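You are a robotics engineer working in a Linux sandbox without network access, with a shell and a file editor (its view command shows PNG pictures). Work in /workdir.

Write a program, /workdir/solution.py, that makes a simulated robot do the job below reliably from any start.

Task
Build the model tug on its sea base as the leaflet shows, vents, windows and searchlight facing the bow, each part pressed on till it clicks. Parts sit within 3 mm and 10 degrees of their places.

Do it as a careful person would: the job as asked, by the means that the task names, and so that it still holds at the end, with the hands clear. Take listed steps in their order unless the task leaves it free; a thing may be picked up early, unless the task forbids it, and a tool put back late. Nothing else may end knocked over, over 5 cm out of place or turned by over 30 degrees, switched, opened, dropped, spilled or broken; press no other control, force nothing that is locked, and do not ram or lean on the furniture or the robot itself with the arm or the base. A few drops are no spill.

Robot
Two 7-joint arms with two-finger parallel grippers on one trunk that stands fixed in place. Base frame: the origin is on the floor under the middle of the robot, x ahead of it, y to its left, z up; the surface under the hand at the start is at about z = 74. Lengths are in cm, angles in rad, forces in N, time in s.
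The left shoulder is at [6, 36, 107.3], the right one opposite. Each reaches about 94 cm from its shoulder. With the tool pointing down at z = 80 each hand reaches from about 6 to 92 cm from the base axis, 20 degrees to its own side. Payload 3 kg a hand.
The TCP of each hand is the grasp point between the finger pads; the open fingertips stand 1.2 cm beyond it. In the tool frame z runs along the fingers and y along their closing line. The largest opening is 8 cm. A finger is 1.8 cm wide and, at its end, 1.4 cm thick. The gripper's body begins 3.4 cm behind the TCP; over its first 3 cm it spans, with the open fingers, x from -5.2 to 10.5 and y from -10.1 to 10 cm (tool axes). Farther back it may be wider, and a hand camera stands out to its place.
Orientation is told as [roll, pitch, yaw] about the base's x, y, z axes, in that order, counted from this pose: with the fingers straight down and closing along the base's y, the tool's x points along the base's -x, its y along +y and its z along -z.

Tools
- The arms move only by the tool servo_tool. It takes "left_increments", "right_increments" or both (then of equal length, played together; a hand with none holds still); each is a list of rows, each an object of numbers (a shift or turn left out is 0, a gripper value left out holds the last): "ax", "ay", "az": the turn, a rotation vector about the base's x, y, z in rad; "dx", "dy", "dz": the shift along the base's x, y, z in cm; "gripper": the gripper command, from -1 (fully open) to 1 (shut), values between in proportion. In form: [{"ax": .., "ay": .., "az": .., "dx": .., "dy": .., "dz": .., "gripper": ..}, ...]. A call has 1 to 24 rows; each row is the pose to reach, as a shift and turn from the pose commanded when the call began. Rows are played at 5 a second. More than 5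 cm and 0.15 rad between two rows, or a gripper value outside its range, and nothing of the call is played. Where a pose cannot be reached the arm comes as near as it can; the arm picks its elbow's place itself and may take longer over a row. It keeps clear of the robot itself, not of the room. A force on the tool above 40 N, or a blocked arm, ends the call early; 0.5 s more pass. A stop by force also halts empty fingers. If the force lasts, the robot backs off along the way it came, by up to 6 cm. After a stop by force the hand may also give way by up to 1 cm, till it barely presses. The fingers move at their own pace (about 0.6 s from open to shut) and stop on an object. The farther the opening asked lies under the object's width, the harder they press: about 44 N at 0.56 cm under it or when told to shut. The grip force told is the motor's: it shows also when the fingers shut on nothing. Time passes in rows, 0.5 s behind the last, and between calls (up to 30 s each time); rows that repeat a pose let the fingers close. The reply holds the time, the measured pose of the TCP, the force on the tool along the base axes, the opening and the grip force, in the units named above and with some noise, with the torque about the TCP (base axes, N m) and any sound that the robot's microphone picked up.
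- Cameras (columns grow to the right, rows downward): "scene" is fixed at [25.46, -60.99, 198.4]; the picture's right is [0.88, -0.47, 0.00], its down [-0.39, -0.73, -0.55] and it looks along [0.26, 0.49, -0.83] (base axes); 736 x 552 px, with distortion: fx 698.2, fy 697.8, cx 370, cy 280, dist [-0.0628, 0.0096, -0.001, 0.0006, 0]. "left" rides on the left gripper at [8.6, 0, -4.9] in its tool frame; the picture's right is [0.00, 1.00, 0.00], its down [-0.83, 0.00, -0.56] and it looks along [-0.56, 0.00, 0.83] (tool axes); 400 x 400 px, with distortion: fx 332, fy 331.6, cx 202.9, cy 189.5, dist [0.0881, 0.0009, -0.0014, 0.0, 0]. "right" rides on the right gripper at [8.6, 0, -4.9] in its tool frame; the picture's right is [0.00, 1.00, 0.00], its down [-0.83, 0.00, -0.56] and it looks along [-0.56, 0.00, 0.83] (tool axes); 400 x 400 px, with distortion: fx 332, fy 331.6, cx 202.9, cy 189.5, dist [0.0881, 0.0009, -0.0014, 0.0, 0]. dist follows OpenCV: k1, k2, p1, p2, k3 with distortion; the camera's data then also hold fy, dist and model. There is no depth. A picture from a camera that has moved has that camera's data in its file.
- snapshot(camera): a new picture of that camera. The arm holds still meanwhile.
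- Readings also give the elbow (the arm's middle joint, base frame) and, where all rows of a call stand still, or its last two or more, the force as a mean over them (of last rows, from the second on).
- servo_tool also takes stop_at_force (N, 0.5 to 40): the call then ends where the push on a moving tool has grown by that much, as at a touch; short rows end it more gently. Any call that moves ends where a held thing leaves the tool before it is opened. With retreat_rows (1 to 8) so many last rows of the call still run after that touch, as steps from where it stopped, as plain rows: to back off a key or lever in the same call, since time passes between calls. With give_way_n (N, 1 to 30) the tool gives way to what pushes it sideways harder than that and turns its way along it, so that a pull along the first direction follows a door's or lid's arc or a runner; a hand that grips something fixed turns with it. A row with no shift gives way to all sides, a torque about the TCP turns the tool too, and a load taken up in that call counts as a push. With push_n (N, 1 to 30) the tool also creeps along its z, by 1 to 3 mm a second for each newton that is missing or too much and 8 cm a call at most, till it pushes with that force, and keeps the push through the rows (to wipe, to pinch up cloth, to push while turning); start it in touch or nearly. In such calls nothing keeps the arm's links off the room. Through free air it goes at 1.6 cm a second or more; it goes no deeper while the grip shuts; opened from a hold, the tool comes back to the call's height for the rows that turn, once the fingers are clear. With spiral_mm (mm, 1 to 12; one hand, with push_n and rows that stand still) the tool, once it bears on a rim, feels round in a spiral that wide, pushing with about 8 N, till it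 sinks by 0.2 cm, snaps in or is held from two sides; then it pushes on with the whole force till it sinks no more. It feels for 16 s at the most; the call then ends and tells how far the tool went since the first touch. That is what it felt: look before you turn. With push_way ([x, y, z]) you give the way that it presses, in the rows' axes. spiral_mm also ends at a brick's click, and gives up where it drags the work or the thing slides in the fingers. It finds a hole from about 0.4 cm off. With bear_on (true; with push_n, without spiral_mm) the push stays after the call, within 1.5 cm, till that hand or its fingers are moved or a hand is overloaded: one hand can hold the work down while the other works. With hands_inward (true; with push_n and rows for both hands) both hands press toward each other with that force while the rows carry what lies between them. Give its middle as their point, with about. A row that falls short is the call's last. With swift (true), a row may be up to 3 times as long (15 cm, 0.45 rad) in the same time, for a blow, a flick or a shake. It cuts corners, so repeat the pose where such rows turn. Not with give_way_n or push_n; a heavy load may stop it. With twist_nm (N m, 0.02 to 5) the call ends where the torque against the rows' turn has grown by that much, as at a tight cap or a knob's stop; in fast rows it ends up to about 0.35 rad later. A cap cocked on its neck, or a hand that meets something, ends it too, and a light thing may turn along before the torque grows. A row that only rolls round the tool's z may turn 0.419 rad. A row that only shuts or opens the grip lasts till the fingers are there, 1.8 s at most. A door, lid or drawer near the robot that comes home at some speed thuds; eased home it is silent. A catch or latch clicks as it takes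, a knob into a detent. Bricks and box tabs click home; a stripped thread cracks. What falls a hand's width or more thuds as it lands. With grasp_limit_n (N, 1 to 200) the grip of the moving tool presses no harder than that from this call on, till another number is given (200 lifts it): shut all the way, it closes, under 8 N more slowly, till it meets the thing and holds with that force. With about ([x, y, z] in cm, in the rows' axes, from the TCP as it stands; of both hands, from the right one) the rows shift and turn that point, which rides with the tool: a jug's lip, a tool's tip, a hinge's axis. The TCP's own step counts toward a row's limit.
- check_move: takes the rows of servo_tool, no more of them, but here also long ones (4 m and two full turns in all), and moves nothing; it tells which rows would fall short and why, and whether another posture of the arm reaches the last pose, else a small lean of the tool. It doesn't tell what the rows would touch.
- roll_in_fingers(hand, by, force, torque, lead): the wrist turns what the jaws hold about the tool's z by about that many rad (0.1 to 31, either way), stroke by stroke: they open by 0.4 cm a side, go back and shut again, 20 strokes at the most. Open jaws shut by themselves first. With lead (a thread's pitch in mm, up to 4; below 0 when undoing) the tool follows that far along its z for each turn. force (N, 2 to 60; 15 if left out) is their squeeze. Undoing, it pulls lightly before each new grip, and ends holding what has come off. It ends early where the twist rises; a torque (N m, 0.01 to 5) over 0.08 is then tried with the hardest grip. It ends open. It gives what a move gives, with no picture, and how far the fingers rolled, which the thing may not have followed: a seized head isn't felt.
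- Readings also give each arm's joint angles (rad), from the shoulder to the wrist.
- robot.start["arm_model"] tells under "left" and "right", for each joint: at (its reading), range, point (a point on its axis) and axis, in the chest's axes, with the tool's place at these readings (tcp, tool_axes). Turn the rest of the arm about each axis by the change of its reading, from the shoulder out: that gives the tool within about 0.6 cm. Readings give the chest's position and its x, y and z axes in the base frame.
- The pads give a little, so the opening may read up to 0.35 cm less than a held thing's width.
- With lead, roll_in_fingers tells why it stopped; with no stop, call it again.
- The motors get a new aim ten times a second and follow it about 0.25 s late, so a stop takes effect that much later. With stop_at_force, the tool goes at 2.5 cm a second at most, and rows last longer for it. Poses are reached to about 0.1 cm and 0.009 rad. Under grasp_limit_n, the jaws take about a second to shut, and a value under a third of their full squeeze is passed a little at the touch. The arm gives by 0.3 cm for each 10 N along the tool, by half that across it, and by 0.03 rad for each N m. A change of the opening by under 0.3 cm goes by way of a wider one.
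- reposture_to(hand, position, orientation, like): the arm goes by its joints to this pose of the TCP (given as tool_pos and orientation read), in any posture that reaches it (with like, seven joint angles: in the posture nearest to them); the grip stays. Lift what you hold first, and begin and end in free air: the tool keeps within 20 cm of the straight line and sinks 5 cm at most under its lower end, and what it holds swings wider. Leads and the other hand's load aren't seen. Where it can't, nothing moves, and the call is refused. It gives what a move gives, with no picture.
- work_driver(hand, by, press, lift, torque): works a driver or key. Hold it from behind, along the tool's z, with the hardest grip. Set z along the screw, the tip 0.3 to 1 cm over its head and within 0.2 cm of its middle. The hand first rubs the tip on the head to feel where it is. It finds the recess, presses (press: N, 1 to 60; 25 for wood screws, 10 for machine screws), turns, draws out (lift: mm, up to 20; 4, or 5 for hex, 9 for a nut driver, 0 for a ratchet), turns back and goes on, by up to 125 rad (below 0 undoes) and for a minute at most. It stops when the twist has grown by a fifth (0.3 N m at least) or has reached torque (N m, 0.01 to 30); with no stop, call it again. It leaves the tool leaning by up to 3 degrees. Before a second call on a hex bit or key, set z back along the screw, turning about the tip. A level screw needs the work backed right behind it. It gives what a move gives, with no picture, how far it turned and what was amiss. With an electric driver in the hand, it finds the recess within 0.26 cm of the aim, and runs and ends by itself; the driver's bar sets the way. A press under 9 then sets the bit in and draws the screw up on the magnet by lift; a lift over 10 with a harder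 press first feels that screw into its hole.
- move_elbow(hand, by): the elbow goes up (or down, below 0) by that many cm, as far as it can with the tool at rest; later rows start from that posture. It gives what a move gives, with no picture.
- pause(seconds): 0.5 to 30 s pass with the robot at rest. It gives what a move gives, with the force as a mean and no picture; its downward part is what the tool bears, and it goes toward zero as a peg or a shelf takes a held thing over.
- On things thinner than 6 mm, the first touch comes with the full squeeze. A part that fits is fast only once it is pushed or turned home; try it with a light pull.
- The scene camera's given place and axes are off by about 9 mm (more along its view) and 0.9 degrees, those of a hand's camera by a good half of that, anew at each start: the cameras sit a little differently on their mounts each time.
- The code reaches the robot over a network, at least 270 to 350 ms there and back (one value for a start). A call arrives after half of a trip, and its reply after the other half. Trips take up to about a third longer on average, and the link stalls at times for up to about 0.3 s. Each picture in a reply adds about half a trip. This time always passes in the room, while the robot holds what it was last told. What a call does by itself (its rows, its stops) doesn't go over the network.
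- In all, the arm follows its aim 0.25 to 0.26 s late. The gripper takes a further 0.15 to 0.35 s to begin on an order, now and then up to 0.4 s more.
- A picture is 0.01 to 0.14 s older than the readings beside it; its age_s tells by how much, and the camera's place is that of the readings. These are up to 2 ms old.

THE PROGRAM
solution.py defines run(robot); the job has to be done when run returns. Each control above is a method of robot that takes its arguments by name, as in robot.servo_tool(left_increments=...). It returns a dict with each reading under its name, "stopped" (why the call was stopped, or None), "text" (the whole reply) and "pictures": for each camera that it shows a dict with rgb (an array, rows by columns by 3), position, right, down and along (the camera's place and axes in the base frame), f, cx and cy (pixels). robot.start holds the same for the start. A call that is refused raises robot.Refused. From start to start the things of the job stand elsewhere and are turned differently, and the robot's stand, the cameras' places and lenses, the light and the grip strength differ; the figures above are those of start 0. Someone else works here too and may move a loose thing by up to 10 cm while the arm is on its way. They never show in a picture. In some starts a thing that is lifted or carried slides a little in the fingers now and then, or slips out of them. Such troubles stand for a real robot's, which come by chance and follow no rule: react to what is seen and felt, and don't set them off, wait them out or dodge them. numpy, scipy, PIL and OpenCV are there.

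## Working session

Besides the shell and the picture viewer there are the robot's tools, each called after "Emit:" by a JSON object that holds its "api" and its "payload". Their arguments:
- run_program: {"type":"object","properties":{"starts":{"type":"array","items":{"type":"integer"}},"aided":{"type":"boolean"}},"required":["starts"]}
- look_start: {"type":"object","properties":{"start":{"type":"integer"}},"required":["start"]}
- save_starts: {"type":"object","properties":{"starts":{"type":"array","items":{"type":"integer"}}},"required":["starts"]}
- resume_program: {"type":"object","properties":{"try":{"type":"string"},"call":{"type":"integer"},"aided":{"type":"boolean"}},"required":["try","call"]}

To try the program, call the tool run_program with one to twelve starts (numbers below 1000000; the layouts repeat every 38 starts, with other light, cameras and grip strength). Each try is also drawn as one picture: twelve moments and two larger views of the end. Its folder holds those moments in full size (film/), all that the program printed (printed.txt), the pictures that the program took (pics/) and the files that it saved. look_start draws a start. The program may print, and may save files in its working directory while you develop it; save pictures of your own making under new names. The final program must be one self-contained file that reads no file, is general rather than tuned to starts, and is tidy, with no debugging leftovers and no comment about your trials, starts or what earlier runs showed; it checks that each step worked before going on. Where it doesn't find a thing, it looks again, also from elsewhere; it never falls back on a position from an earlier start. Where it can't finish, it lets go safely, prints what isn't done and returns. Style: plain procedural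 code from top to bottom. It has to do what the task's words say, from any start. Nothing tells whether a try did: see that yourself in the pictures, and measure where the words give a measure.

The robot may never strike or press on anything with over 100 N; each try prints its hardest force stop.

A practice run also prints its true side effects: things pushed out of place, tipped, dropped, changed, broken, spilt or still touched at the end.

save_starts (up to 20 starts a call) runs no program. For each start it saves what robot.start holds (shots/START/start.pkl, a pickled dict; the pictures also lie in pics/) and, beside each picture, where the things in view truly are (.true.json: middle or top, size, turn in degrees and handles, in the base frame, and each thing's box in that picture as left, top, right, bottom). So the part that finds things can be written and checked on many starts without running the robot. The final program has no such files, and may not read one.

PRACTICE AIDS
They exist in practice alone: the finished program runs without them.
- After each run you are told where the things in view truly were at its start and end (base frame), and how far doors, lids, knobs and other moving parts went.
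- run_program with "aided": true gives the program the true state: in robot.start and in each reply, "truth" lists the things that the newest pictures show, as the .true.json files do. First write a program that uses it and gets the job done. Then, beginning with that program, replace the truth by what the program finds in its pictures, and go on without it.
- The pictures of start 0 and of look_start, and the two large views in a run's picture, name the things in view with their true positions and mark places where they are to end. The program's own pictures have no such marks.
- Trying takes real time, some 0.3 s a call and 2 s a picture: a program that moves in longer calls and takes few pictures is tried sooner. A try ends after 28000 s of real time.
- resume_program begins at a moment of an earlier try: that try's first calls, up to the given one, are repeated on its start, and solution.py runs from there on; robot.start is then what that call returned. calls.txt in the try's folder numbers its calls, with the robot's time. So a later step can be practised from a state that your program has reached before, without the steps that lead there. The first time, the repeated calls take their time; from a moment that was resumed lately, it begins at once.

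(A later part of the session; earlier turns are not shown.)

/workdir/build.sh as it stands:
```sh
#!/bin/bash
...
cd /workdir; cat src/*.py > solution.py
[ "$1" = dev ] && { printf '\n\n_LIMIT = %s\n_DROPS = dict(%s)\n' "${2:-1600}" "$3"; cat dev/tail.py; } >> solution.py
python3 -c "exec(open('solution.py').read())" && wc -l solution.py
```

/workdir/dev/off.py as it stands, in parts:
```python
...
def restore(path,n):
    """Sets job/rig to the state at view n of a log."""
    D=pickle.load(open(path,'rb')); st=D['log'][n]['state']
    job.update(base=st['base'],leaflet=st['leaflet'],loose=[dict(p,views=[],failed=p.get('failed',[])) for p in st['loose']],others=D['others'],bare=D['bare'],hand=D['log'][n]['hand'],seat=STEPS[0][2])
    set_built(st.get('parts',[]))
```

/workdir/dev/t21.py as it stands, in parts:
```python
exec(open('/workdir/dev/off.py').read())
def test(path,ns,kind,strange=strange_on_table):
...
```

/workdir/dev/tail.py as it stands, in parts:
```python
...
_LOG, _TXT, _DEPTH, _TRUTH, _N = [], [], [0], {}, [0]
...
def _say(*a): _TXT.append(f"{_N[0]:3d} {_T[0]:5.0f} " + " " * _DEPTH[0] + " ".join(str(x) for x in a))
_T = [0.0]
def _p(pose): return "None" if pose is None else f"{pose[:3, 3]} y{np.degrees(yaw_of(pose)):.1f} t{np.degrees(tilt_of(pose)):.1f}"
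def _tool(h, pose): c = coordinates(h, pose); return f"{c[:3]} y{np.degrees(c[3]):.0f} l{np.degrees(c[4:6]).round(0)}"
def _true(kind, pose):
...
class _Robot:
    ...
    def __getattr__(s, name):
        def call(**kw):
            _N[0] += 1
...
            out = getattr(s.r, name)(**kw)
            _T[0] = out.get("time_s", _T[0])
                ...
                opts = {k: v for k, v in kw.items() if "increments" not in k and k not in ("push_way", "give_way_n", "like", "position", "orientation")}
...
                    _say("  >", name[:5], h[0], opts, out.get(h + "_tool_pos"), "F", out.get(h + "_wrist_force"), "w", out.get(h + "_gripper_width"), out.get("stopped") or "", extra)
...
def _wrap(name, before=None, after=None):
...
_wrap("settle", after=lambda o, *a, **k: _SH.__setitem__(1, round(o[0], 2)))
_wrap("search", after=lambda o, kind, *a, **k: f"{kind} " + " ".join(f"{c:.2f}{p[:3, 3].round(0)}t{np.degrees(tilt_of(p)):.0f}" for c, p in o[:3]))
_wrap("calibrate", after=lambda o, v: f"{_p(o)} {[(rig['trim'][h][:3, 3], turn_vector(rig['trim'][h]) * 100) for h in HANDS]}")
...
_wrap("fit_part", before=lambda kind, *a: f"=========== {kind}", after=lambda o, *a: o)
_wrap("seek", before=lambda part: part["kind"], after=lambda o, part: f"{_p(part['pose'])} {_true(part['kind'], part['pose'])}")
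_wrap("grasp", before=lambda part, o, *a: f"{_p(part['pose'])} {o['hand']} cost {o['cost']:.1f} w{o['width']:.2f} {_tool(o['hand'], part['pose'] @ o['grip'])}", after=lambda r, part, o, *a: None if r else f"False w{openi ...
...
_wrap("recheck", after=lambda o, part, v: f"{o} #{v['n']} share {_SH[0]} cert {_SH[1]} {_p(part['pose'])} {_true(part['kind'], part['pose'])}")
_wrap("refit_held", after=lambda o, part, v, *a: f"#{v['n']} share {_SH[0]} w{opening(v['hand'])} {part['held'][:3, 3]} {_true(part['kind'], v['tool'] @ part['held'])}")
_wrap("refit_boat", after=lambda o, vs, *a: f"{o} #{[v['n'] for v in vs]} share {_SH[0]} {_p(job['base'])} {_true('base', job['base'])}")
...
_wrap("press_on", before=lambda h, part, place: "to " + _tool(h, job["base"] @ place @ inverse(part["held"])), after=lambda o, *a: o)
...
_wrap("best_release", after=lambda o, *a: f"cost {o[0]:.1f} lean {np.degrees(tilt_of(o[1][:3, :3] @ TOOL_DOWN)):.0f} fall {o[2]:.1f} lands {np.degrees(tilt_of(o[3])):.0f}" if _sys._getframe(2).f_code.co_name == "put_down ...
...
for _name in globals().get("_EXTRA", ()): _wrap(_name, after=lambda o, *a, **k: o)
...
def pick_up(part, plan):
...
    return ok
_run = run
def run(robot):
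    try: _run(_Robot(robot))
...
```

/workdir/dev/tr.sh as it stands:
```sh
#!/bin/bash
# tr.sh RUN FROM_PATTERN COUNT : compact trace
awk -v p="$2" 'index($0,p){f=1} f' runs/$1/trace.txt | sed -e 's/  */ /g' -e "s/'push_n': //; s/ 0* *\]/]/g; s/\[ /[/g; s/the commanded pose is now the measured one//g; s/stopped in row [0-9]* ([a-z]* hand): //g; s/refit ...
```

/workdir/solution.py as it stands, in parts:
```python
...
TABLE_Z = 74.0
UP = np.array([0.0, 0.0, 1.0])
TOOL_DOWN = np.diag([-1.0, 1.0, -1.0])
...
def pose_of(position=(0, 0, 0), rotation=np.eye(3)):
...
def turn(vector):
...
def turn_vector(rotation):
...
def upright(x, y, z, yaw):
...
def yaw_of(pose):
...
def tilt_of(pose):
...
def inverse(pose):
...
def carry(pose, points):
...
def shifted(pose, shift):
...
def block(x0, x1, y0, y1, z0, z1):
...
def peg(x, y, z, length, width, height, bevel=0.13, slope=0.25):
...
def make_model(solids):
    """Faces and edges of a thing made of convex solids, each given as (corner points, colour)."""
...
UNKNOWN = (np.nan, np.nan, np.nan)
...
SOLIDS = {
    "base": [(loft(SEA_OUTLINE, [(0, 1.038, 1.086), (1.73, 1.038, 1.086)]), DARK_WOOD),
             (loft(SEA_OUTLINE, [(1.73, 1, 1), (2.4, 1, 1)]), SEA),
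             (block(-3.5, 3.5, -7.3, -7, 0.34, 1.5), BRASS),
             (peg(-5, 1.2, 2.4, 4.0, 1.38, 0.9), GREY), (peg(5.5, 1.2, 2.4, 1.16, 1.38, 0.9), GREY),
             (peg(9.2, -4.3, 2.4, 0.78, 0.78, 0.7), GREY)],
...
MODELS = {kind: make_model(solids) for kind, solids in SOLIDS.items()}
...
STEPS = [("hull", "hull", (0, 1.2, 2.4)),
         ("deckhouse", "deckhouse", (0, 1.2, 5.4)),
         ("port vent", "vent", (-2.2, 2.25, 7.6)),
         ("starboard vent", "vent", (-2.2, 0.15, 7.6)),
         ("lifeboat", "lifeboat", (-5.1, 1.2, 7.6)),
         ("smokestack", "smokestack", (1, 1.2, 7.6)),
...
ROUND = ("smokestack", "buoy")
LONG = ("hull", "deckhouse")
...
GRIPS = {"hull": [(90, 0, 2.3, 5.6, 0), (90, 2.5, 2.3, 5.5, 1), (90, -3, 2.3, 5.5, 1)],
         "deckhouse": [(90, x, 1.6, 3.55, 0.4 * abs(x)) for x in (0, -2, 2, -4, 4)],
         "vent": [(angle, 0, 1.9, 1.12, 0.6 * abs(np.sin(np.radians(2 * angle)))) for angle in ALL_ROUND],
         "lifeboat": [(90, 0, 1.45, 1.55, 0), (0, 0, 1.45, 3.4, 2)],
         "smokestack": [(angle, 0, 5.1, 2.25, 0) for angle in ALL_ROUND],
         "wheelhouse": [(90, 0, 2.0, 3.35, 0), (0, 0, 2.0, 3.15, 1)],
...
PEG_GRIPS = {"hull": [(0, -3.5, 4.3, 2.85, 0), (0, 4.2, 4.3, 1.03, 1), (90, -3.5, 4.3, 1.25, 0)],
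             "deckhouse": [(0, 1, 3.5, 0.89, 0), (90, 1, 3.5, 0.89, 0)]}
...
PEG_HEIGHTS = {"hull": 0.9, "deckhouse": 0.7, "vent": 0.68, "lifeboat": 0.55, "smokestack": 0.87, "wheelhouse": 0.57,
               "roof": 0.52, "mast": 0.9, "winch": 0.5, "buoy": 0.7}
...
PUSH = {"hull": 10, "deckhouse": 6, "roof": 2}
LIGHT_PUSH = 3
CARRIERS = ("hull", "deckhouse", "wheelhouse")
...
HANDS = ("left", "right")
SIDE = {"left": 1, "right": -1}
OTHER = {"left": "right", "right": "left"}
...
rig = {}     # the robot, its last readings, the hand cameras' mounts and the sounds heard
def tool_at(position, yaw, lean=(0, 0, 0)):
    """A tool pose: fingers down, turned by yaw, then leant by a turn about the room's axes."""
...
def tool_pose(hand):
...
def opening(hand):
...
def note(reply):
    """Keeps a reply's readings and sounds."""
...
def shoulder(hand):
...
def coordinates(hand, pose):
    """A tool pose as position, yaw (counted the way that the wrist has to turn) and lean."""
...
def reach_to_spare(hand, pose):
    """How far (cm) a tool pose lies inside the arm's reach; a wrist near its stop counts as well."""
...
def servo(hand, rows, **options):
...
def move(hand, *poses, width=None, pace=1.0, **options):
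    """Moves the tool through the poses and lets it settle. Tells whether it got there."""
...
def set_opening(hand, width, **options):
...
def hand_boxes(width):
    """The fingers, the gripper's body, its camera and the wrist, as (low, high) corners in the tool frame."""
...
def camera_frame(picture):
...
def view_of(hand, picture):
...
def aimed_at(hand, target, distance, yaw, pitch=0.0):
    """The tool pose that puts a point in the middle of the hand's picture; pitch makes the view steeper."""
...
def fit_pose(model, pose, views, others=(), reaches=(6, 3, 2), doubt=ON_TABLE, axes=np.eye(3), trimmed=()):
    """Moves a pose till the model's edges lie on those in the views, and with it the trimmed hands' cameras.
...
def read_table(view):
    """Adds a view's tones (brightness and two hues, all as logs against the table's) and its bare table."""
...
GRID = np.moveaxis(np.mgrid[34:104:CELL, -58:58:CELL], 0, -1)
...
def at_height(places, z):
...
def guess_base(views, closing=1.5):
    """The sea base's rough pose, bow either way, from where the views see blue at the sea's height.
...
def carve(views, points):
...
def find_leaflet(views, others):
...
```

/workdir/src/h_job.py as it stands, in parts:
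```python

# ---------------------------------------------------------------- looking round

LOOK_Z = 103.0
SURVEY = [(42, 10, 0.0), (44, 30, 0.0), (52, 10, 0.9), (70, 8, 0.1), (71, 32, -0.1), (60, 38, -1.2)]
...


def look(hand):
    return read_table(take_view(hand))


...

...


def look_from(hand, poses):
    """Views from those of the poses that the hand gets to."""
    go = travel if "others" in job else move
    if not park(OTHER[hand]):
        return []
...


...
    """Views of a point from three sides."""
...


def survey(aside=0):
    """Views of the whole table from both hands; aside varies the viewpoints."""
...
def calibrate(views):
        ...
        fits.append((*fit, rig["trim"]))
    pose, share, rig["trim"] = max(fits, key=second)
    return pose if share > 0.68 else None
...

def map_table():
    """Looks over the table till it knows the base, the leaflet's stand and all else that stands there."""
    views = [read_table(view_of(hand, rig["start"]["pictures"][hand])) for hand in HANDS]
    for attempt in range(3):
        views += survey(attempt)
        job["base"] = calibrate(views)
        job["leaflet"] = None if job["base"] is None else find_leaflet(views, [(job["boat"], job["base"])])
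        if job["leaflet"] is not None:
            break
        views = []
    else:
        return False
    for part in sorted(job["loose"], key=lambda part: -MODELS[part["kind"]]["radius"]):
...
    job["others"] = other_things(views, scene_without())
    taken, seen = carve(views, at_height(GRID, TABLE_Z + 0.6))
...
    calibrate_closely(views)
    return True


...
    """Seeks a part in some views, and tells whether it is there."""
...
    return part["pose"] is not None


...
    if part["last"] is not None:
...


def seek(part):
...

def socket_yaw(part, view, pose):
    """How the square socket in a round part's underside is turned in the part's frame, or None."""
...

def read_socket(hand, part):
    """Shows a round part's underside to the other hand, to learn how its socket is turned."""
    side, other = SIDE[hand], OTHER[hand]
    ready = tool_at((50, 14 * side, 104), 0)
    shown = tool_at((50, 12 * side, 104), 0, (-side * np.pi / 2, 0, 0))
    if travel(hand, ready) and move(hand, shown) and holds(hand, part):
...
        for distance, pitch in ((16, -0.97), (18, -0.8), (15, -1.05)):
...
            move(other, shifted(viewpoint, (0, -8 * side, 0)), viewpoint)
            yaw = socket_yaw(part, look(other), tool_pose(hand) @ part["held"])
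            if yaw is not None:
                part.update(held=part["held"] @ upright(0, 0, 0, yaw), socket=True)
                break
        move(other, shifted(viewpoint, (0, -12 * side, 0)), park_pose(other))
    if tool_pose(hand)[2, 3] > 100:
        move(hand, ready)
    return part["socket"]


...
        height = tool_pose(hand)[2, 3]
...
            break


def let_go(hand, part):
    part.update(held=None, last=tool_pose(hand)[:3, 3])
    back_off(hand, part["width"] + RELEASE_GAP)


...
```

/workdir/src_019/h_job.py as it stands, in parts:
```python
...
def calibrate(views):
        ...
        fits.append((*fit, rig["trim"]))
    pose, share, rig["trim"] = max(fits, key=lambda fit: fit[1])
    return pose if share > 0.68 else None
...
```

```bash
cd /workdir; python3 - <<'E'
s=open('src/h_job.py').read()
def between(a,b): return s[s.index(a):s.index(b)]
park=between("def look(hand):","def look_from(")
survey=between("def survey(","def map_table(").replace("key=lambda fit: fit[1]","key=second")
socket=between("def socket_yaw(","def read_socket(")
open('src/h_job.py','w').write('''

# ---------------------------------------------------------------- looking round

LOOK_Z = 103.0
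SURVEY = [(42, 10, 0.0), (44, 30, 0.0), (52, 10, 0.9), (70, 8, 0.1), (71, 32, -0.1), (60, 38, -1.2)]
# The certainty from which a part counts as seen; much else looks like the pale ones.
SURE = {kind: 0.24 for kind in GRIPS} | {"deckhouse": 0.45, "vent": 0.35, "roof": 0.38}


'''+park+'''def can_look(hand, pose):
    return reach_to_spare(hand, pose) > 0.5 and (
        "others" not in job or clearances(hand, pose, hand_boxes(8), obstacles()).min() > 1.2)


def look_from(hand, poses):
    """Views from those of the poses that the hand gets to."""
    go = travel if "others" in job else move
    if not park(OTHER[hand]):
        return []
    return [look(hand) for pose in poses if can_look(hand, pose) and go(hand, pose, width=8)]


def look_round(target, distance, hand=None):
    """Views of a point from three sides."""
    hand = hand or ("left" if target[1] > 0 else "right")
    heading, poses = np.arctan2(*(target - shoulder(hand))[1::-1]), []
    for yaw in (-0.9, 0, 0.9):
        choices = [aimed_at(hand, target, distance + farther, heading + share * yaw, pitch)
                   for farther, share, pitch in ((0, 1, -0.1), (0, 1, -0.35), (7, 1, -0.25), (7, 0.5, -0.4))]
        poses += [pose for pose in choices if can_look(hand, pose)][:1]
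    return look_from(hand, poses)


'''+survey+'''def map_table():
    """Looks over the table till it knows the base, the leaflet's stand and all else that stands there."""
    views = [read_table(view_of(hand, rig["start"]["pictures"][hand])) for hand in HANDS]
    for attempt in range(3):
        views += survey(attempt)
        job["base"] = calibrate(views)
        job["leaflet"] = None if job["base"] is None else find_leaflet(views, [(job["boat"], job["base"])])
        if job["leaflet"] is not None:
            break
        views = []
    else:
        return False
    for part in sorted(job["loose"], key=lambda part: -MODELS[part["kind"]]["radius"]):
        spot(part, views, False)
    job["others"] = other_things(views, scene_without())
    taken, seen = carve(views, at_height(GRID, TABLE_Z + 0.6))
    bare = (~taken | covered(scene_without()[2:], GRID, 3)) & (seen > 1) & (np.abs(GRID - (67, 0)) < (22, 47)).all(2)
    job["bare"] = cv2.erode(bare.astype(np.uint8), np.ones((15, 15))) > 0
    calibrate_closely(views)
    return True


def spot(part, views, anyhow):
    """Seeks a part in some views, and tells whether it is there."""
    kind = part["kind"]
    found = search(kind, views, scene_without(part), anyhow)
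    if found and found[0][0] > SURE[kind]:
        part.update(pose=found[0][1], views=views_of(MODELS[kind], found[0][1], views, 4), socket=False)
    return part["pose"] is not None


def sweeps(part):
    """Sets of views in which to seek a part: of where it last was, of the boat and of the whole table."""
    if part["last"] is not None:
        yield look_round(np.r_[part["last"][:2], TABLE_Z], 36)
    yield survey(1)
    yield [view for hand in HANDS for view in look_round(job["base"][:3, 3] + 3 * UP, 33, hand)]
    yield survey(-1)


def seek(part):
    """Looks for a part, however it may lie, and makes sure of it from close by. Tells whether it was found."""
    kind, model = part["kind"], MODELS[part["kind"]]
    for views in sweeps(part):
        found = [(certainty, carry(pose, model["middle"]))
                 for certainty, pose in search(kind, views, scene_without(part), True) if certainty > 0.4 * SURE[kind]]
        for _ in range(3):
            if found:
                place = found[0][1]
                if spot(part, look_round(place, 19 + 1.2 * model["radius"]), True):
                    job["others"] = job["others"][~covered([(model, part["pose"])], job["others"][:, :2], 2.5)
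                                                  | (part["last"] is not None)]
                    return True
                found = [entry for entry in found if np.linalg.norm(entry[1] - place) > 6]
    return False


def recheck(part, view):
    """Refits a loose part to a close view, and tells whether it is still about where it was."""
    kind, others, level = part["kind"], scene_without(part), tilt_of(part["pose"]) < 0.01
    pose, share = fit_pose(MODELS[kind], part["pose"], [view], others, (18, 9, 4, 2) if kind in LONG else (12, 6, 3, 2))
    moved = np.linalg.norm((pose - part["pose"])[:3, 3])
    if share < (0.45 if level else 0.3) or (kind == "hull" and moved > 0.8):
        part.update(last=part["pose"][:3, 3], pose=None)
        return False
    part["views"] = [view] + part["views"] * int(moved < 0.4)
    pose = settle(kind, pose, part["views"], others)[1]
    if kind in ROUND and level:
        pose = upright(*pose[:3, 3], yaw_of(part["pose"]))
    change, part["pose"] = inverse(part["pose"]) @ pose, pose
    return np.linalg.norm(change[:3, 3]) < 0.8 and np.linalg.norm(turn_vector(change)) < 0.2


def fit_boat(pose, views, others=(), reaches=(9, 4, 2, 2)):
    return fit_pose(job["boat"], pose, views, [*scene_without()[1:], *others], reaches, (1, 1, 1e-4, 1e-5, 1e-5, 0.1))


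def refit_boat(views, others=()):
    """Refits the boat to some views, and tells whether they show it about where it was."""
    pose, share = fit_boat(job["base"], views, others)
    shown = share > (0.3 if np.linalg.norm((pose - job["base"])[:3, 3]) < 0.25 else 0.5)
    if shown:
        job["base"] = pose
    return shown


def find_boat(hand):
    """Looks for the boat round where it last was, and tells whether it is there."""
    for distance in (40, 46):
        views = look_round(job["base"][:3, 3], distance, hand)
        guess = guess_base(views, 12)
        starts = [job["base"]] + ([] if guess is None else [guess @ upright(0, 0, 0, yaw) for yaw in (0, np.pi)])
        pose, share = max((fit_boat(start, views, (), (30, 20, 12, 6, 3, 2)) for start in starts), key=second)
        if share > 0.55:
            job["base"] = pose
            return True
    return False


# ---------------------------------------------------------------- handling a part

# How far a part may have moved as the fingers shut on it, and since: across them, along their closing line and up.
SHUTTING = (0.15, 0.15, 0.02, 0.003, 0.003, 0.02)
SLIDING = (0.02, 0.05, 0.4, 0.005, 0.02, 0.01)


def holds(hand, part):
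    return abs(opening(hand) - part["width"]) < 0.5 and opening(hand) > 0.1


def refit_held(part, view, doubt):
    """Refits how a part lies in the fingers, if the view shows it well enough."""
    kind, fits = part["kind"], []
    for slide in (0, 0.5) if doubt is SLIDING else (0,):
        pose, share = fit_pose(MODELS[kind], shifted(view["tool"] @ part["held"], -slide * UP), [view],
                               scene_without(part), (12, 6, 3, 2), (*doubt[:5], 1e-4 if kind in ROUND else doubt[5]),
                               turn(UP * yaw_of(view["tool"])))
        fits.append((share - 0.1 * slide, pose))
    share, pose = max(fits, key=first)
    if share > 0.42:
        part["held"] = inverse(view["tool"]) @ pose


def back_off(hand, width):
    """Opens the fingers and draws them back along themselves."""
    set_opening(hand, min(width, 8))
    move(hand, shifted(tool_pose(hand), -3.5 * tool_pose(hand)[:3, 2]), pace=0.3)


def grasp(part, plan, force=200):
    """Shuts the fingers on a part by a planned grip, after a last close look. Tells whether they have it."""
    hand, grip, wide, tool = plan["hand"], plan["grip"], plan["width"] + GAP, part["pose"] @ plan["grip"]
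    top = cloud(MODELS[part["kind"]], part["pose"])[:, 2].max() - tool[2, 3]
    job["hand"] = hand
    if park(OTHER[hand]) and travel(hand, tool @ pose_of((0, 0, (top + 3.5) / tool[2, 2])), wide):
        if recheck(part, look(hand)):
            tool = part["pose"] @ grip
            if (move(hand, tool @ pose_of((0, 0, -0.8)), stop_at_force=6)
                    and move(hand, tool, pace=0.07, stop_at_force=6)):
                set_opening(hand, 0, grasp_limit_n=force)
                if holds(hand, plan):
                    return True
            back_off(hand, wide)
        elif part["pose"] is not None:
            return False
    part["failed"].append((hand, tool))
    park(hand)
    return False


def pick_up(part, plan):
    """Takes a part and lifts it. Tells whether it is in the hand."""
    hand, origin = plan["hand"], part["pose"]
    if not grasp(part, plan):
        return False
    held = pose_of((inverse(tool_pose(hand)) @ part["pose"])[:3, 3], plan["grip"][:3, :3].T)
    part.update(held=held, width=opening(hand), origin=origin, pose=None)
    if stands(origin):
        refit_held(part, look(hand), SHUTTING)
    move(hand, shifted(tool_pose(hand), 3 * UP), pace=0.4)
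    return holds(hand, part)


def drag(part):
    """Draws a long part by a peg to where it can be taken. Tells whether it could try."""
    points = obstacles(part)
    plan = best_grip(part, part["pose"], standing_grips(part["kind"], PEG_GRIPS), points)
    goal = plan and plan_drag(part, plan, points)
    if goal is None:
        return False
    if grasp(part, plan, 12):
        move(plan["hand"], goal @ inverse(part["pose"]) @ tool_pose(plan["hand"]), pace=0.2, stop_at_force=8)
        back_off(plan["hand"], plan["width"] + GAP)
        part.update(pose=None, last=goal[:3, 3])
    return True


'''+socket+'''def read_socket(hand, part):
    """Shows a round part's underside to the other hand, to learn how its socket is turned."""
    side, other = SIDE[hand], OTHER[hand]
    ready = tool_at((50, 14 * side, 104), 0)
    shown = tool_at((50, 12 * side, 104), 0, (-side * np.pi / 2, 0, 0))
    if travel(hand, ready) and move(hand, shown) and holds(hand, part):
        face = shown @ part["held"]
        for distance, pitch in ((16, -0.97), (18, -0.8), (15, -1.05)):
            viewpoint = aimed_at(other, face[:3, 3], distance, np.arctan2(face[1, 2], face[0, 2]), pitch)
            move(other, shifted(viewpoint, (0, -8 * side, 0)), viewpoint)
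            yaw = socket_yaw(part, look(other), tool_pose(hand) @ part["held"])
            if yaw is not None:
                part.update(held=part["held"] @ upright(0, 0, 0, yaw), socket=True)
                break
        move(other, shifted(viewpoint, (0, -12 * side, 0)), park_pose(other))
    if tool_pose(hand)[2, 3] > 100:
        move(hand, ready)
    return part["socket"]


def push_down(hand, force):
    """Pushes straight down, giving way to the sides, till something clicks or the tool sinks no more."""
    clicks = rig["heard"].count("snap")
    for _ in range(5):
        height = tool_pose(hand)[2, 3]
        servo(hand, [{}] * 10, push_n=force, push_way=[0, 0, -1], give_way_n=1)
        if rig["heard"].count("snap") > clicks or tool_pose(hand)[2, 3] > height - 0.08:
            break


def let_go(hand, part):
    part.update(held=None, last=tool_pose(hand)[:3, 3])
    back_off(hand, part["width"] + RELEASE_GAP)


def put_down(hand, part):
    """Lets a held part go on a free place of the table, as upright as the grip allows, or else where it was taken."""
    _, release, fall, stance = best_release(part["kind"], part["held"], part["width"])
    spot_there = plan_rest(hand, part, release, stance)
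    choices = [] if spot_there is None else [(spot_there @ release, spot_there @ stance)]
    for tool, pose in choices + [(part["origin"] @ inverse(part["held"]), part["origin"])]:
        if holds(hand, part) and travel(hand, shifted(tool, HOVER * UP)):
            held = part["held"]
            if stands(part["origin"]):
                refit_held(part, look(hand), SLIDING)
            slid = max(0, (tool @ (held - part["held"]))[2, 3])
            move(hand, shifted(tool, UP * (max(0, slid - fall) + 0.3 * (fall < 0.1))), pace=0.1, stop_at_force=3)
            if fall < 0.1:
                push_down(hand, 2)
            let_go(hand, part)
            if stands(part["origin"]) and tilt_of(pose) < 0.02:
                part.update(pose=upright(*pose[:3, 3], yaw_of(pose)), views=[])
            return
    move(hand, shifted(tool_pose(hand), UP * (TABLE_Z - tool_pose(hand)[2, 3]) * holds(hand, part)), stop_at_force=2)
    let_go(hand, part)


# ---------------------------------------------------------------- pressing parts on

SHIFTS = [(0, 0), (0.15, 0), (-0.15, 0), (0, 0.15), (0, -0.15)]
FARTHER_SHIFTS = [(0.3, 0), (-0.3, 0), (0.2, 0.2), (-0.2, -0.2), (0.2, -0.2), (-0.2, 0.2)]
TWISTS = [0.07, -0.07, 0.14, -0.14]


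def open_joints():
    """How many of the parts on the boat have not been heard to click, or have popped loose since."""
    return len(job["built"]) - rig["heard"].count("snap") + rig["heard"].count("pop")


def line_up(hand, part):
    """Looks at a held part and the boat under it, and tells whether the boat is still about where it was."""
    view = look(hand)
    refit_held(part, view, SLIDING)
    load = [(MODELS[part["kind"]], view["tool"] @ part["held"])]
    if part["kind"] not in LONG and refit_boat([view], load):
        return True
    load.append((make_model([(block(*box.T.ravel()), UNKNOWN) for box in hand_boxes(opening(hand))]), view["tool"]))
    pose, share = fit_boat(job["base"], [look(OTHER[hand])], load)
    return share > 0.4 and np.linalg.norm((pose - job["base"])[:3, 3]) < 1


def press_on(hand, part, place):
    """Lines a held part up over its place on the boat and pushes it onto its peg. Tells whether it went on."""
    def over(height, shift=(0, 0), twist=0.0):
        tool = shifted(job["base"] @ place @ upright(0, 0, 0, twist), height * UP) @ inverse(part["held"])
        return shifted(tool, turn(UP * yaw_of(tool)) @ (*shift, 0))

    def height():
        return tool_pose(hand)[2, 3] - over(0)[2, 3]

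    def goes_on(shift, twist=0.0):
        clicks = rig["heard"].count("snap")
        if not (holds(hand, part) and move(hand, over(clear, shift, twist), pace=0.15, stop_at_force=5)):
            return False
        push_down(hand, force)
        if kind in LONG and height() > 0.3:
            servo(hand, [{}] * 6, push_n=force + 4, push_way=[0, 0, -1], spiral_mm=3)
        elif rig["heard"].count("snap") == clicks and height() < clear - 0.55:
            push_down(hand, 1.5 * force)
        if height() < (0.25 if rig["heard"].count("snap") == clicks else clear - 0.35):
            return True
        depths[shift] = min(height(), depths.get(shift, np.inf))
        move(hand, shifted(tool_pose(hand), (clear - height()) * UP), pace=0.15)
        return False

    kind, depths = part["kind"], {(0, 0): HOVER}
    force, clear = PUSH.get(kind, LIGHT_PUSH), PEG_HEIGHTS[kind] + 0.3
    for found_anew in (False, True):
        if not (park(OTHER[hand]) and travel(hand, over(HOVER))):
            return False
        if line_up(hand, part) or found_anew:
            break
        if not find_boat(OTHER[hand]):
            return False
    if (any(goes_on(shift) for shift in SHIFTS)
            or any(goes_on(min(depths, key=depths.get), twist) for twist in TWISTS if kind not in LONG)
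            or any(goes_on(shift) for shift in FARTHER_SHIFTS)):
        return True
    move(hand, shifted(tool_pose(hand), 1.5 * UP), pace=0.3)
    return False


def seat_part(hand, part, patience):
    """Seats a held part and lets it go, unless that costs more than the patience. Tells whether it is on."""
    for _ in range(2):
        if part["kind"] in ROUND and not (part["socket"] or read_socket(hand, part)):
            break
        cost, place = best_seat(hand, part["held"], part["kind"], job["seat"], part["width"], obstacles(part))
        if cost > patience or not holds(hand, part):
            break
        if press_on(hand, part, place):
            let_go(hand, part)
            set_built([*job["built"], (part["kind"], place)])
            job["loose"] = [other for other in job["loose"] if other is not part]
            return True
        part["socket"] = False
    return False


def fit_part(kind):
    """Brings a loose part of a kind to its seat, with as many new tries as it needs. Tells whether it is on."""
    part = min((part for part in job["loose"] if part["kind"] == kind),
               key=lambda part: (part["pose"] is None, part["last"] is None))
    patience = REGRIP
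    for _ in range(24):
        if part["pose"] is None and not seek(part):
            return False
        standing = stands(part["pose"])
        plan = best_grip(part, part["pose"], grips_for(kind, part["pose"]), obstacles(part), standing)
        if kind in LONG and standing and (plan is None or plan["cost"] > 9) and drag(part):
            continue
        if plan is None:
            return False
        hand = plan["hand"]
        if kind in LONG and standing:
            yaw = coordinates(hand, job["base"] @ upright(*job["seat"], 0) @ plan["grip"])[3]
            views = look_from(hand, [aimed_at(hand, carry(job["base"], job["seat"]), 20, yaw)])
            if not (refit_boat(views) or find_boat(hand)):
                return False
        if pick_up(part, plan) and standing:
            if seat_part(hand, part, patience):
                return True
            patience += holds(hand, part)
        if part["held"] is not None and holds(hand, part):
            put_down(hand, part)
        elif part["held"] is not None:
            let_go(hand, part)
    return False


def touch(kind, place, factor):
    """Presses on a part of the boat with the fingertips. Gives how much too high it stands (0 if not reached)."""
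    plan = plan_touch(kind, place)
    if plan is None:
        return 0
    hand, tool, width = plan
    job["hand"] = hand
    if not (park(OTHER[hand]) and travel(hand, shifted(tool, 2.2 * UP), width)):
        return 0
    move(hand, shifted(tool, 0.45 * UP), pace=0.08, stop_at_force=2)
    push_down(hand, factor * PUSH.get(kind, LIGHT_PUSH))
    height = tool_pose(hand)[2, 3] - tool[2, 3]
    move(hand, shifted(tool, 2.5 * UP + tool_pose(hand)[:3, 3] - tool[:3, 3] - min(0, height) * UP), pace=0.3)
    return height


def set_built(built):
    job["built"] = built
    job["boat"] = make_model(SOLIDS["base"] + [(carry(place, points), colour) for kind, place in built
                                               for points, colour in SOLIDS[kind]])


def loose_part(kind, last=None):
    return dict(kind=kind, pose=None, last=last, held=None, socket=False, failed=[])


def close_joints(allowed):
    """Presses on the boat's parts till no more joints are open than allowed: first on the newest and on those that
    carry others. A part that turns out not to sit on its peg counts as loose again."""
    entries = job["built"][::-1]
    likely = [k for k, (kind, _) in enumerate(entries) if k == 0 or kind in CARRIERS]
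    for group in (likely, [k for k in range(len(entries)) if k not in likely]):
        for factor, k in product((1, 1.5), group):
            kind, place = entries[k]
            if open_joints() <= allowed:
                return
            if abs(touch(kind, place, factor)) > 0.4 and open_joints() > allowed and (k == 0 or kind not in CARRIERS):
                set_built([entry for entry in job["built"] if entry is not entries[k]])
                job["loose"].append(loose_part(kind, (job["base"] @ place)[:3, 3]))
                return


# ---------------------------------------------------------------- the job

def steps_left():
    return [step for step in STEPS if not any(np.allclose(place[:3, 3], step[2]) for _, place in job["built"])]


def build():
    """Fits the parts in the leaflet's order, and sees to it that each joint has clicked."""
    for _ in range(2 * len(STEPS)):
        _, kind, job["seat"] = steps_left()[0]
        still_open = max(0, open_joints())
        if not fit_part(kind):
            return
        close_joints(still_open)
        if not steps_left():
            close_joints(0)
        if not steps_left():
            return


def run(robot):
    rig.update(robot=robot, start=robot.start, reading={}, pose={}, heard=[], table={}, easy={},
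               trim={hand: np.eye(4) for hand in HANDS})
    note(robot.start)
    rig["mount"] = {hand: inverse(tool_pose(hand)) @ camera_frame(robot.start["pictures"][hand]) for hand in HANDS}
    job.clear()
    job.update(hand=None, loose=[loose_part(kind) for _, kind, _ in STEPS])
    set_built([])
    if not map_table():
        print("Not done: the sea base or the leaflet was not found.")
        return
    try:
        build()
    except robot.Refused as refusal:
        print("The robot refused a move:", refusal)
        if load_of(job["hand"]):
            put_down(job["hand"], load_of(job["hand"]))
    for hand in HANDS:
        park(hand)
    if steps_left():
        print("Not done:", ", ".join(name for name, _, _ in steps_left()))
    elif open_joints() > 0:
        print("Not done: a joint has not clicked.")
''')
t=open('dev/tail.py').read()
t=t.replace('''_wrap("refit_held", after=lambda o, part, v, *a: f"{o} #''','''_wrap("refit_held", after=lambda o, part, v, *a: f"#''')
t=t.replace('''_wrap("put_down", after=lambda o, *a: o)''','''_wrap("put_down", before=lambda h, part: part["kind"])
_wrap("best_release", after=lambda o, *a: f"cost {o[0]:.1f} lean {np.degrees(tilt_of(o[1][:3, :3] @ TOOL_DOWN)):.0f} fall {o[2]:.1f} lands {np.degrees(tilt_of(o[3])):.0f}" if _sys._getframe(2).f_code.co_name == "put_down" else None)
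_wrap("push_down", after=lambda o, h, f: f"{f} z{tool_pose(h)[2, 3]:.2f} {tool_pose(h)[:2, 3]} F{rig['reading'][h + '_wrist_force']} open {open_joints()}")''')
t=t.replace('''if extra or out.get("stopped") or "push_n" in kw or name == "reposture_to":''','''extra = [l for l in extra if not l.startswith("hardest")]
                if extra or out.get("stopped"):''')
t=t.replace('''            _N[0] += 1
''','''            _N[0] += 1
            if _T[0] > _LIMIT: raise TimeoutError("dev limit")
''')
t=t.replace("_T = [0.0]\n","_T = [0.0]\n")
t=t.replace('''f"{c:.2f}{p[:2, 3].round(0)}" for c, p in o[:4]))''','''f"{c:.2f}{p[:3, 3].round(0)}t{np.degrees(tilt_of(p)):.0f}" for c, p in o[:3]))''')
t=t.replace('''after=lambda o, part: _p(part["pose"]))''','''after=lambda o, part: f"{_p(part['pose'])} {_true(part['kind'], part['pose'])}")''')
t=t.replace('''_run = run
''','''# dev drops: the fingers are opened once while a part of these kinds is carried
_lift = pick_up
def pick_up(part, plan):
    ok = _lift(part, plan)
    if ok and _DROPS.get(part["kind"]):
        h = plan["hand"]; how = _DROPS[part["kind"]].pop(0); rng = np.random.default_rng(int(abs(tool_pose(h)[0, 3]) * 100))
        xy = carry(job["base"], how[1])[:2] if len(how) > 1 else plan_rest(h, part, *best_release(part["kind"], part["held"], part["width"])[1::2])[:2, 3]
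        travel(h, tool_at((*xy, 74 + how[0]), rng.uniform(-1, 1), (*rng.uniform(-0.5, 0.5, 2), 0)))
        set_opening(h, 8); set_opening(h, 0); _say("DEV DROP", part["kind"]); return False
    return ok
_run = run
''')
open('dev/tail.py','w').write(t)
open('build.sh','w').write('''#!/bin/bash
# build.sh [dev [LIMIT [DROPS]]]: joins src/*.py into solution.py; with "dev" the logging tail is added
cd /workdir; cat src/*.py > solution.py
[ "$1" = dev ] && { printf '\\n\\n_LIMIT = %s\\n_DROPS = dict(%s)\\n' "${2:-1600}" "$3"; cat dev/tail.py; } >> solution.py
python3 -c "exec(open('solution.py').read())" && wc -l solution.py
''')
o=open('dev/off.py').read().replace("hand=D['log'][n]['hand'])","hand=D['log'][n]['hand'],seat=STEPS[0][2])")
open('dev/off.py','w').write(o)
E
./build.sh dev 1500; python3 -m pyflakes solution.py 2>/dev/null | head
cat > dev/t13.py <<'E'
exec(open('/workdir/dev/off.py').read())
def T_(h,p): c=coordinates(h,p); return f"{h[0]} y{np.degrees(c[3]):.0f} l{np.degrees(c[4:6]).round(0)}"
for s in sys.argv[1:]:
    path=f'runs/{s}/log.pkl'; log,T=load(path); restore(path,[i for i,v in enumerate(log) if v['tag']=='fit_part' or v['tag']=='grasp'][0])
    for name,kind,seat in STEPS:
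        job['seat']=seat
        part=[p for p in job['loose'] if p['kind']==kind][0]; t=time.time()
        if part['pose'] is None: print(name,'unknown')
        else:
            plan=best_grip(part,part['pose'],grips_for(kind,part['pose']),obstacles(part),True)
            print(f"{name:14s} "+(f"{plan['cost']:.1f} {T_(plan['hand'],part['pose']@plan['grip'])}" if plan else 'None'),f"{time.time()-t:.1f}s")
        place=upright(*seat,0); set_built([*job['built'],(kind,place)]); job['loose']=[p for p in job['loose'] if p is not part]
E
OPENBLAS_NUM_THREADS=1 python3 dev/t13.py 019_start7 019_start0
```

```text
1732 solution.py
hull           2.1 r y89 l[ -0. -15.] 1.3s
deckhouse      0.3 l y67 l[0. 0.] 0.5s
port vent      5.7 r y-20 l[ -4. -10.] 4.5s
starboard vent unknown
lifeboat       6.8 r y116 l[-10.  -5.] 1.2s
smokestack     2.0 r y124 l[9. 6.] 9.3s
wheelhouse     2.3 l y-76 l[0. 0.] 1.1s
roof           0.2 l y-59 l[-0. -0.] 1.1s
mast           2.0 r y89 l[ 0. -0.] 1.3s
winch          0.4 r y37 l[-0. -0.] 1.3s
buoy           3.2 l y-12 l[ -5. -21.] 2.6s
hull           2.5 l y-92 l[-12. -14.] 0.7s
deckhouse      0.2 l y65 l[-0. -0.] 0.6s
port vent      1.9 r y157 l[ -9. -20.] 1.9s
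starboard vent 1.0 r y-58 l[ 0. -0.] 2.0s
lifeboat       0.7 r y76 l[-0. -0.] 0.9s
smokestack     3.3 r y12 l[  2. -11.] 3.8s
wheelhouse     0.5 l y-77 l[0. 0.] 1.1s
roof           0.5 l y81 l[11. -2.] 1.1s
mast           2.1 r y-58 l[ 0. -0.] 1.6s
winch          0.4 r y32 l[-0. -0.] 1.2s
buoy           13.6 l y22 l[  8. -20.] 2.0s
```

Emit:
{"api": "run_program", "payload": {"starts": [0,1,7], "aided": true}}

```text
start 0: the program ran to its end; ended at 1502 s after 567 calls; force stops 0; side effects: none; picture: runs/020_start0/film.png
truly, at the start (base frame, cm): model sea base middle [59.3, 6.7, 75.6], turned -13.0 degrees; model hull middle [82.4, 12.9, 76.0], turned -93.0 degrees; deckhouse middle [70.9, 30.2, 75.5], turned -115.0 degrees; wheelhouse middle [52.8, 26.0, 75.5], turned 103.0 degrees; wheelhouse roof middle [58.8, 38.4, 75.1], turned -99.0 degrees; cowl vent middle [83.3, -20.6, 75.9], turned 55.0 degrees; cowl vent middle [42.4, -17.0, 75.9], turned -164.0 degrees; model smokestack middle [88.4, -25.1, 76.9], turned -112.0 degrees; lifeboat middle [75.5, -17.0, 74.6], turned -104.0 degrees; model winch middle [66.3, -15.8, 75.0], turned 32.0 degrees; model mast middle [71.3, -10.1, 78.8], turned -147.0 degrees; model buoy middle [90.8, 40.2, 75.9], turned -47.0 degrees; pointer knob middle [61.2, -35.0, 75.0], turned -55.0 degrees; small green-based valve middle [69.1, -34.1, 77.5], turned -110.0 degrees; pointer knob middle [61.2, -41.6, 75.0], turned -115.0 degrees; small green-based valve middle [69.1, -40.5, 77.5], turned -60.0 degrees
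truly, at the end (base frame, cm): model sea base middle [59.3, 6.7, 75.6], turned -13.0 degrees; model hull middle [59.5, 7.9, 78.4], turned -13.0 degrees; deckhouse middle [59.5, 7.9, 81.0], turned -13.0 degrees; wheelhouse middle [64.4, 6.7, 83.2], turned -13.0 degrees; wheelhouse roof middle [64.4, 6.7, 85.4], turned -13.0 degrees; cowl vent middle [57.6, 9.4, 83.6], turned -11.0 degrees; cowl vent middle [57.2, 7.4, 83.6], turned -13.0 degrees; model smokestack middle [60.5, 7.7, 84.6], turned -103.0 degrees; lifeboat middle [54.6, 9.1, 82.3], turned 167.0 degrees; model winch middle [50.0, 10.1, 80.5], turned -13.0 degrees; model mast middle [68.4, 5.8, 84.3], turned -12.0 degrees; model buoy middle [67.3, 0.5, 78.3], turned -16.0 degrees; red speaker capsule middle [53.8, 55.0, 74.8], turned -90.0 degrees; radio module middle [53.5, 63.5, 74.6], turned -110.0 degrees; baffle ring middle [64.0, 56.0, 74.8], turned -90.0 degrees; model leaflet middle [98.9, 8.1, 91.3], turned -90.0 degrees
CRASH
heard 11 snap 1 pop

start 1: the program ran to its end; ended at 1501 s after 599 calls; force stops 0; side effects: wj tug buoy is still touched; picture: runs/020_start1/film.png
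truly, at the start (base frame, cm): model sea base middle [49.2, -11.6, 75.6], turned -89.0 degrees; model hull middle [77.0, -5.6, 76.0], turned -93.0 degrees; deckhouse middle [49.4, 15.5, 75.5], turned -42.0 degrees; wheelhouse middle [70.0, -5.1, 75.5], turned -87.0 degrees; wheelhouse roof middle [63.7, 5.7, 75.1], turned 79.0 degrees; cowl vent middle [71.9, -41.6, 75.9], turned 99.0 degrees; cowl vent middle [60.7, -23.2, 75.9], turned 66.0 degrees; model smokestack middle [61.6, -39.0, 76.9], turned -169.0 degrees; lifeboat middle [79.3, -31.9, 74.6], turned -75.0 degrees; model winch middle [75.6, -24.8, 75.0], turned -165.0 degrees; model mast middle [61.9, -10.7, 78.8], turned -45.0 degrees; model buoy middle [64.0, 26.7, 75.9], turned -98.0 degrees; pointer knob middle [56.2, -50.0, 75.0], turned -55.0 degrees; small green-based valve middle [64.1, -49.1, 77.5], turned -110.0 degrees; black-based power valve middle [70.1, -49.1, 79.6], turned -125.0 degrees; pointer knob middle [56.2, -56.6, 75.0], turned -115.0 degrees
truly, at the end (base frame, cm): model sea base middle [49.1, -11.6, 75.6], turned -89.0 degrees; model hull middle [50.3, -11.6, 78.4], turned -89.0 degrees; deckhouse middle [50.3, -11.6, 81.0], turned -90.0 degrees; wheelhouse middle [50.4, -16.6, 83.2], turned -89.0 degrees; wheelhouse roof middle [50.4, -16.6, 85.4], turned -89.0 degrees; cowl vent middle [49.3, -9.4, 83.6], turned -89.0 degrees; model smokestack middle [50.3, -12.6, 84.6], turned 0.0 degrees; lifeboat middle [50.3, -6.5, 82.3], turned -89.0 degrees; model winch middle [50.2, -1.8, 80.5], turned 91.0 degrees; model mast middle [50.5, -20.7, 84.3], turned -88.0 degrees; model buoy middle [60.1, 11.6, 75.9], turned 1.0 degrees; baffle ring middle [59.0, 41.0, 74.8], turned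 -90.0 degrees; ear pad middle [71.5, 41.5, 75.3], turned -90.0 degrees; pointer knob middle [56.2, -50.0, 75.0], turned -55.0 degrees; pointer knob middle [56.2, -56.6, 75.0], turned -115.0 degrees; small green-based valve middle [64.1, -49.1, 77.5], turned -110.0 degrees
CRASH
heard 10 snap 1 pop

start 7: the program ran to its end; ended at 438 s after 164 calls; force stops 0; side effects: none; picture: runs/020_start7/film.png
truly, at the start (base frame, cm): model sea base middle [49.8, -0.6, 75.6], turned 171.0 degrees; model hull middle [76.2, -6.2, 76.0], turned -91.0 degrees; deckhouse middle [67.6, 28.7, 75.5], turned -113.0 degrees; wheelhouse middle [51.6, 33.2, 75.5], turned 104.0 degrees; wheelhouse roof middle [55.8, 16.3, 75.1], turned 121.0 degrees; cowl vent middle [59.3, -30.9, 75.9], turned -155.0 degrees; cowl vent middle [82.1, -11.9, 75.9], turned 87.0 degrees; model smokestack middle [45.6, -22.5, 76.9], turned -76.0 degrees; lifeboat middle [52.7, -13.7, 74.6], turned 26.0 degrees; model winch middle [69.3, -24.4, 75.0], turned -143.0 degrees; model mast middle [55.5, -26.1, 78.8], turned 0.0 degrees; model buoy middle [80.4, 14.2, 75.9], turned -162.0 degrees; small green-based valve middle [64.1, -39.1, 77.5], turned -110.0 degrees; pointer knob middle [56.2, -40.0, 75.0], turned -55.0 degrees; black-based power valve middle [70.1, -39.1, 79.6], turned -125.0 degrees; small green-based valve middle [64.1, -45.5, 77.5], turned -60.0 degrees
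truly, at the end (base frame, cm): model sea base middle [49.8, -0.6, 75.6], turned 171.0 degrees; model hull middle [49.6, -1.8, 78.4], turned 171.0 degrees; deckhouse middle [49.6, -1.8, 81.0], turned 170.0 degrees; wheelhouse middle [51.6, 33.2, 75.5], turned 104.0 degrees; wheelhouse roof middle [55.8, 16.3, 75.1], turned 121.0 degrees; cowl vent middle [51.6, -3.2, 83.6], turned 171.0 degrees; cowl vent middle [82.1, -11.9, 75.9], turned 87.0 degrees; model smokestack middle [45.6, -22.5, 76.9], turned -76.0 degrees; lifeboat middle [52.7, -13.7, 74.6], turned 26.0 degrees; model winch middle [69.3, -24.4, 75.0], turned -143.0 degrees; model mast middle [55.5, -26.1, 78.8], turned 0.0 degrees; model buoy middle [80.4, 14.2, 75.9], turned -162.0 degrees; red speaker capsule middle [48.8, 50.0, 74.8], turned -90.0 degrees; pointer knob middle [56.2, -46.6, 75.0], turned -115.0 degrees; pointer knob middle [56.2, -40.0, 75.0], turned -55.0 degrees; radio module middle [48.5, 58.5, 74.6], turned -110.0 degrees
Not done: starboard vent, lifeboat, smokestack, wheelhouse, roof, mast, winch, buoy
heard 3 snap 0 pop
```

```bash
cd /workdir; cat > dev/sum.sh <<'E'
#!/bin/bash
# sum.sh RUN: one line per part: time, grasps, pushes, touches, put-downs, seeks, pops
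for d in runs/$1_start*; do echo "## $d $(tail -2 $d/printed.txt | tr '\n' ' ' | cut -c1-120)"; awk '
/=========== /{if(k)out(); k=$NF; t0=$2; g=p=to=pd=s=po=f=0} {t=$2>0?$2+0:t}
/ grasp \[/{g++} /push_down ->/{p++} /touch ->/{to++} / put_down /{pd++} / seek [a-z]/{s++} /heard:.*pop/{po++} /FAILED|short|above 40|blocked/{f++}
function out(){printf "%s %ds g%d p%d", substr(k,1,5), t-t0, g, p; if(to)printf " t%d",to; if(pd)printf " D%d",pd; if(s)printf " S%d",s; if(po)printf " POP%d",po; if(f)printf " F%d",f; printf " | "}
END{out(); print ""}' <(grep -v "^ *File\|^    [a-z]\|Error" $d/trace.txt); done
E
chmod +x dev/sum.sh; dev/sum.sh 020; dev/tr.sh 020_start7 "seek vent" 12 170
```

```text
## runs/020_start0 CRASH heard 11 snap 1 pop 
hull 61s g1 p1 | deckh 60s g1 p1 | vent 72s g1 p3 | vent 47s g1 p1 | lifeb 39s g1 p1 | smoke 75s g1 p1 | wheel 47s g1 p1 | roof 351s g1 p17 t16 POP1 F2 | mast 51s g1 p1 | winch 56s g1 p3 | buoy 480s g2 p22 t20 D1 F3 | 
## runs/020_start1 CRASH heard 10 snap 1 pop 
hull 56s g1 p1 | deckh 55s g1 p1 | vent 50s g1 p1 | vent 98s g3 p2 D1 | lifeb 149s g2 p2 D1 S1 | smoke 69s g1 p1 | wheel 39s g1 p1 | roof 381s g3 p18 t16 D1 POP1 F3 | mast 43s g1 p1 | winch 50s g1 p1 | buoy 347s g8 p7 D7 | 
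## runs/020_start7 Not done: starboard vent, lifeboat, smokestack, wheelhouse, roof, mast, winch, buoy heard 3 snap 0 pop 
hull 55s g1 p1 | deckh 53s g1 p1 | vent 46s g1 p1 | vent 105s g0 p0 S1 | 
119 315 seek vent
150 378 search vent 0.80[82. -12. 74.]t0 0.56[56. 51. 75.]t91 0.45[59. 48. 75.]t91
161 420 search vent 0.71[95. -28. 75.]t90 0.69[97. -29. 75.]t90 0.69[82. -12. 74.]t1
161 420 seek [95.22 -27.61 74.68] y-121.4 t90.0 | err [11.63 -14.51 -1.22] y151.6 tilt 0
161 420 fit_part False
```

```bash
cd /workdir; dev/tr.sh 020_start0 "== roof" 24 200; echo; dev/tr.sh 020_start1 "== roof" 22 200
```

```text
211 564 fit_part =========== roof
211 564 grasp [58.8 38.39 74.] y-99.0 t0.0 left cost 0.5 w3.92 [58.8 38.39 75.55] y81 l[11. -2.]
216 580 recheck True #50 share 0.69 cert 0.71 [58.8 38.41 74.] y-99.3 t0.0 | err [0. 0.01 0.02] y-0.3 tilt 0
220 589 held #51 share 0.6 w3.94 [0.15 -0.01 1.47] | err [-0.03 -0.06 -0.04] y0.0 tilt 0
221 592 press_on to [64.51 6.71 85.67] y-194 l[3. 11.]
226 608 held #52 share 0.3 w3.94 [0.15 -0.01 1.47] | err [0.02 -0.05 0.02] y0.6 tilt 1
226 608 boat True #[52] share 0.65 [59.2 6.73 74.] y-13.2 t0.0 | err [-0.12 -0.01 0.05] y-0.2 tilt 0
229 618 > servo l {2} [64.51, 6.75, 85.75] F [-1.6, 0.3, 2.5] w 3.94 ['heard: snap, pop']
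229 618 push_down 2 z85.75 [64.51 6.75] F[-1.6, 0.3, 2.5] open 0
229 618 press_on True
231 622 fit_part True
237 637 push_down 2 z87.77 [64.24 7.18] F[-0.7, 0.4, 2.2] open 1
238 639 touch roof 0.12 open 1
243 653 > servo l {'stop_at_force': 2} [64.06, 6.82, 86.72] F [-0.4, 0.3, 1.5] w 0.01 the force on the tool changed by as much as was asked; the commanded pose now lies on the row's line, as far along
243 653 move short left [63.99 6.83 86.46] y-13 l[3. 11.] at [64.06 6.82 86.72] y-13 l[2. 11.] q [0.3 0.66 0.18 1.63 -0.08 1.05 0.27]
244 656 push_down 3 z86.67 [64.05 6.84] F[-1.5, 0.1, 2.5] open 1
245 658 touch wheelhouse 0.66 open 1
251 673 push_down 6 z82.85 [53.94 9.3] F[0.2, 0.6, 5.8] open 1
252 675 touch deckhouse 0.05 open 1
258 689 push_down 10 z80.63 [47.9 10.74] F[0.9, -1.3, 8.1] open 1
259 691 touch hull 0.03 open 1
266 711 push_down 3.0 z87.78 [64.19 7.17] F[0.2, 1.3, 2.7] open 1
267 713 touch roof 0.13 open 1
272 728 > servo l {'stop_at_force': 2} [63.87, 6.85, 86.64] F [0.2, 0.1, 0.4] w 0.0 the force on the tool changed by as much as was asked; the commanded pose now lies on the row's line, as far along a

275 679 fit_part =========== roof
275 679 grasp [63.85 5.71 74.] y79.1 t0.0 left cost 4.3 w3.92 [63.85 5.71 75.4] y-101 l[0. -0.]
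280 694 recheck True #71 share 0.66 cert 0.69 [63.74 5.68 74.] y79.0 t0.0 | err [0.04 -0.02 0.02] y0.0 tilt 0
282 701 > servo l {'stop_at_force': 6} [63.8, 5.74, 75.23] F [0.0, -0.4, 0.1] w 5.58 the force on the tool changed by as much as was asked; the commanded pose now lies on the row's line, as far along 
282 701 move short left [63.74 5.68 75.4] y-101 l[0. -0.] at [63.8 5.74 75.23] y-101 l[-0. 0.] q [0.29 0.81 0.2 1.75 -0.25 0.6 -1.12]
286 711 grasp False w7.98
286 711 grasp [63.74 5.68 74.] y79.0 t0.0 right cost 4.4 w3.92 [63.74 5.68 75.4] y79 l[0. -0.]
289 719 recheck True #72 share 0.59 cert 0.68 [63.73 5.7 74.] y78.9 t0.0 | err [0.03 -0. 0.02] y-0.1 tilt 0
293 728 held #73 share 0.68 w3.96 [-0. -0.05 1.38] | err [0.02 -0.05 -0.06] y0.3 tilt 0
294 731 put_down roof
294 731 best_release cost 0.0 lean 0 fall 0.0 lands 0
294 731 plan_rest [67.6 -0.4 74.] y-150.0 t0.0
298 741 held #74 share 0.34 w3.96 [-0.04 -0.06 1.45] | err [-0.08 -0.07 -0.12] y1.0 tilt 1
301 750 push_down 2 z75.41 [67.66 -0.37] F[0.3, 0.0, 2.6] open 0
303 753 grasp [67.64 -0.38 74.] y-150.0 t0.0 right cost 0.4 w3.92 [67.64 -0.38 75.4] y30 l[0. 0.]
308 765 recheck True #75 share 0.47 cert 0.72 [67.71 -0.41 74.] y-150.5 t0.0 | err [0.01 -0.01 0.02] y0.5 tilt 0
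312 772 held #76 share 0.57 w3.92 [-0.03 -0.04 1.4] | err [0.02 -0.04 -0.06] y0.6 tilt 0
313 775 press_on to [50.36 -16.64 85.6] y91 l[-0. 0.]
317 782 held #77 share 0.29 w3.92 [-0.05 -0.04 1.38] | err [-0.05 -0.02 -0.] y0.5 tilt 0
317 782 boat True #[77] share 0.62 [49.13 -11.59 74.] y-89.3 t0.0 | err [-0. 0.02 0.05] y-0.3 tilt 0
320 792 > servo r {2} [50.38, -16.55, 85.69] F [0.4, -0.3, 0.8] w 3.92 ['heard: snap, pop']
320 792 push_down 2 z85.69 [50.38 -16.55] F[0.4, -0.3, 0.8] open 0
```

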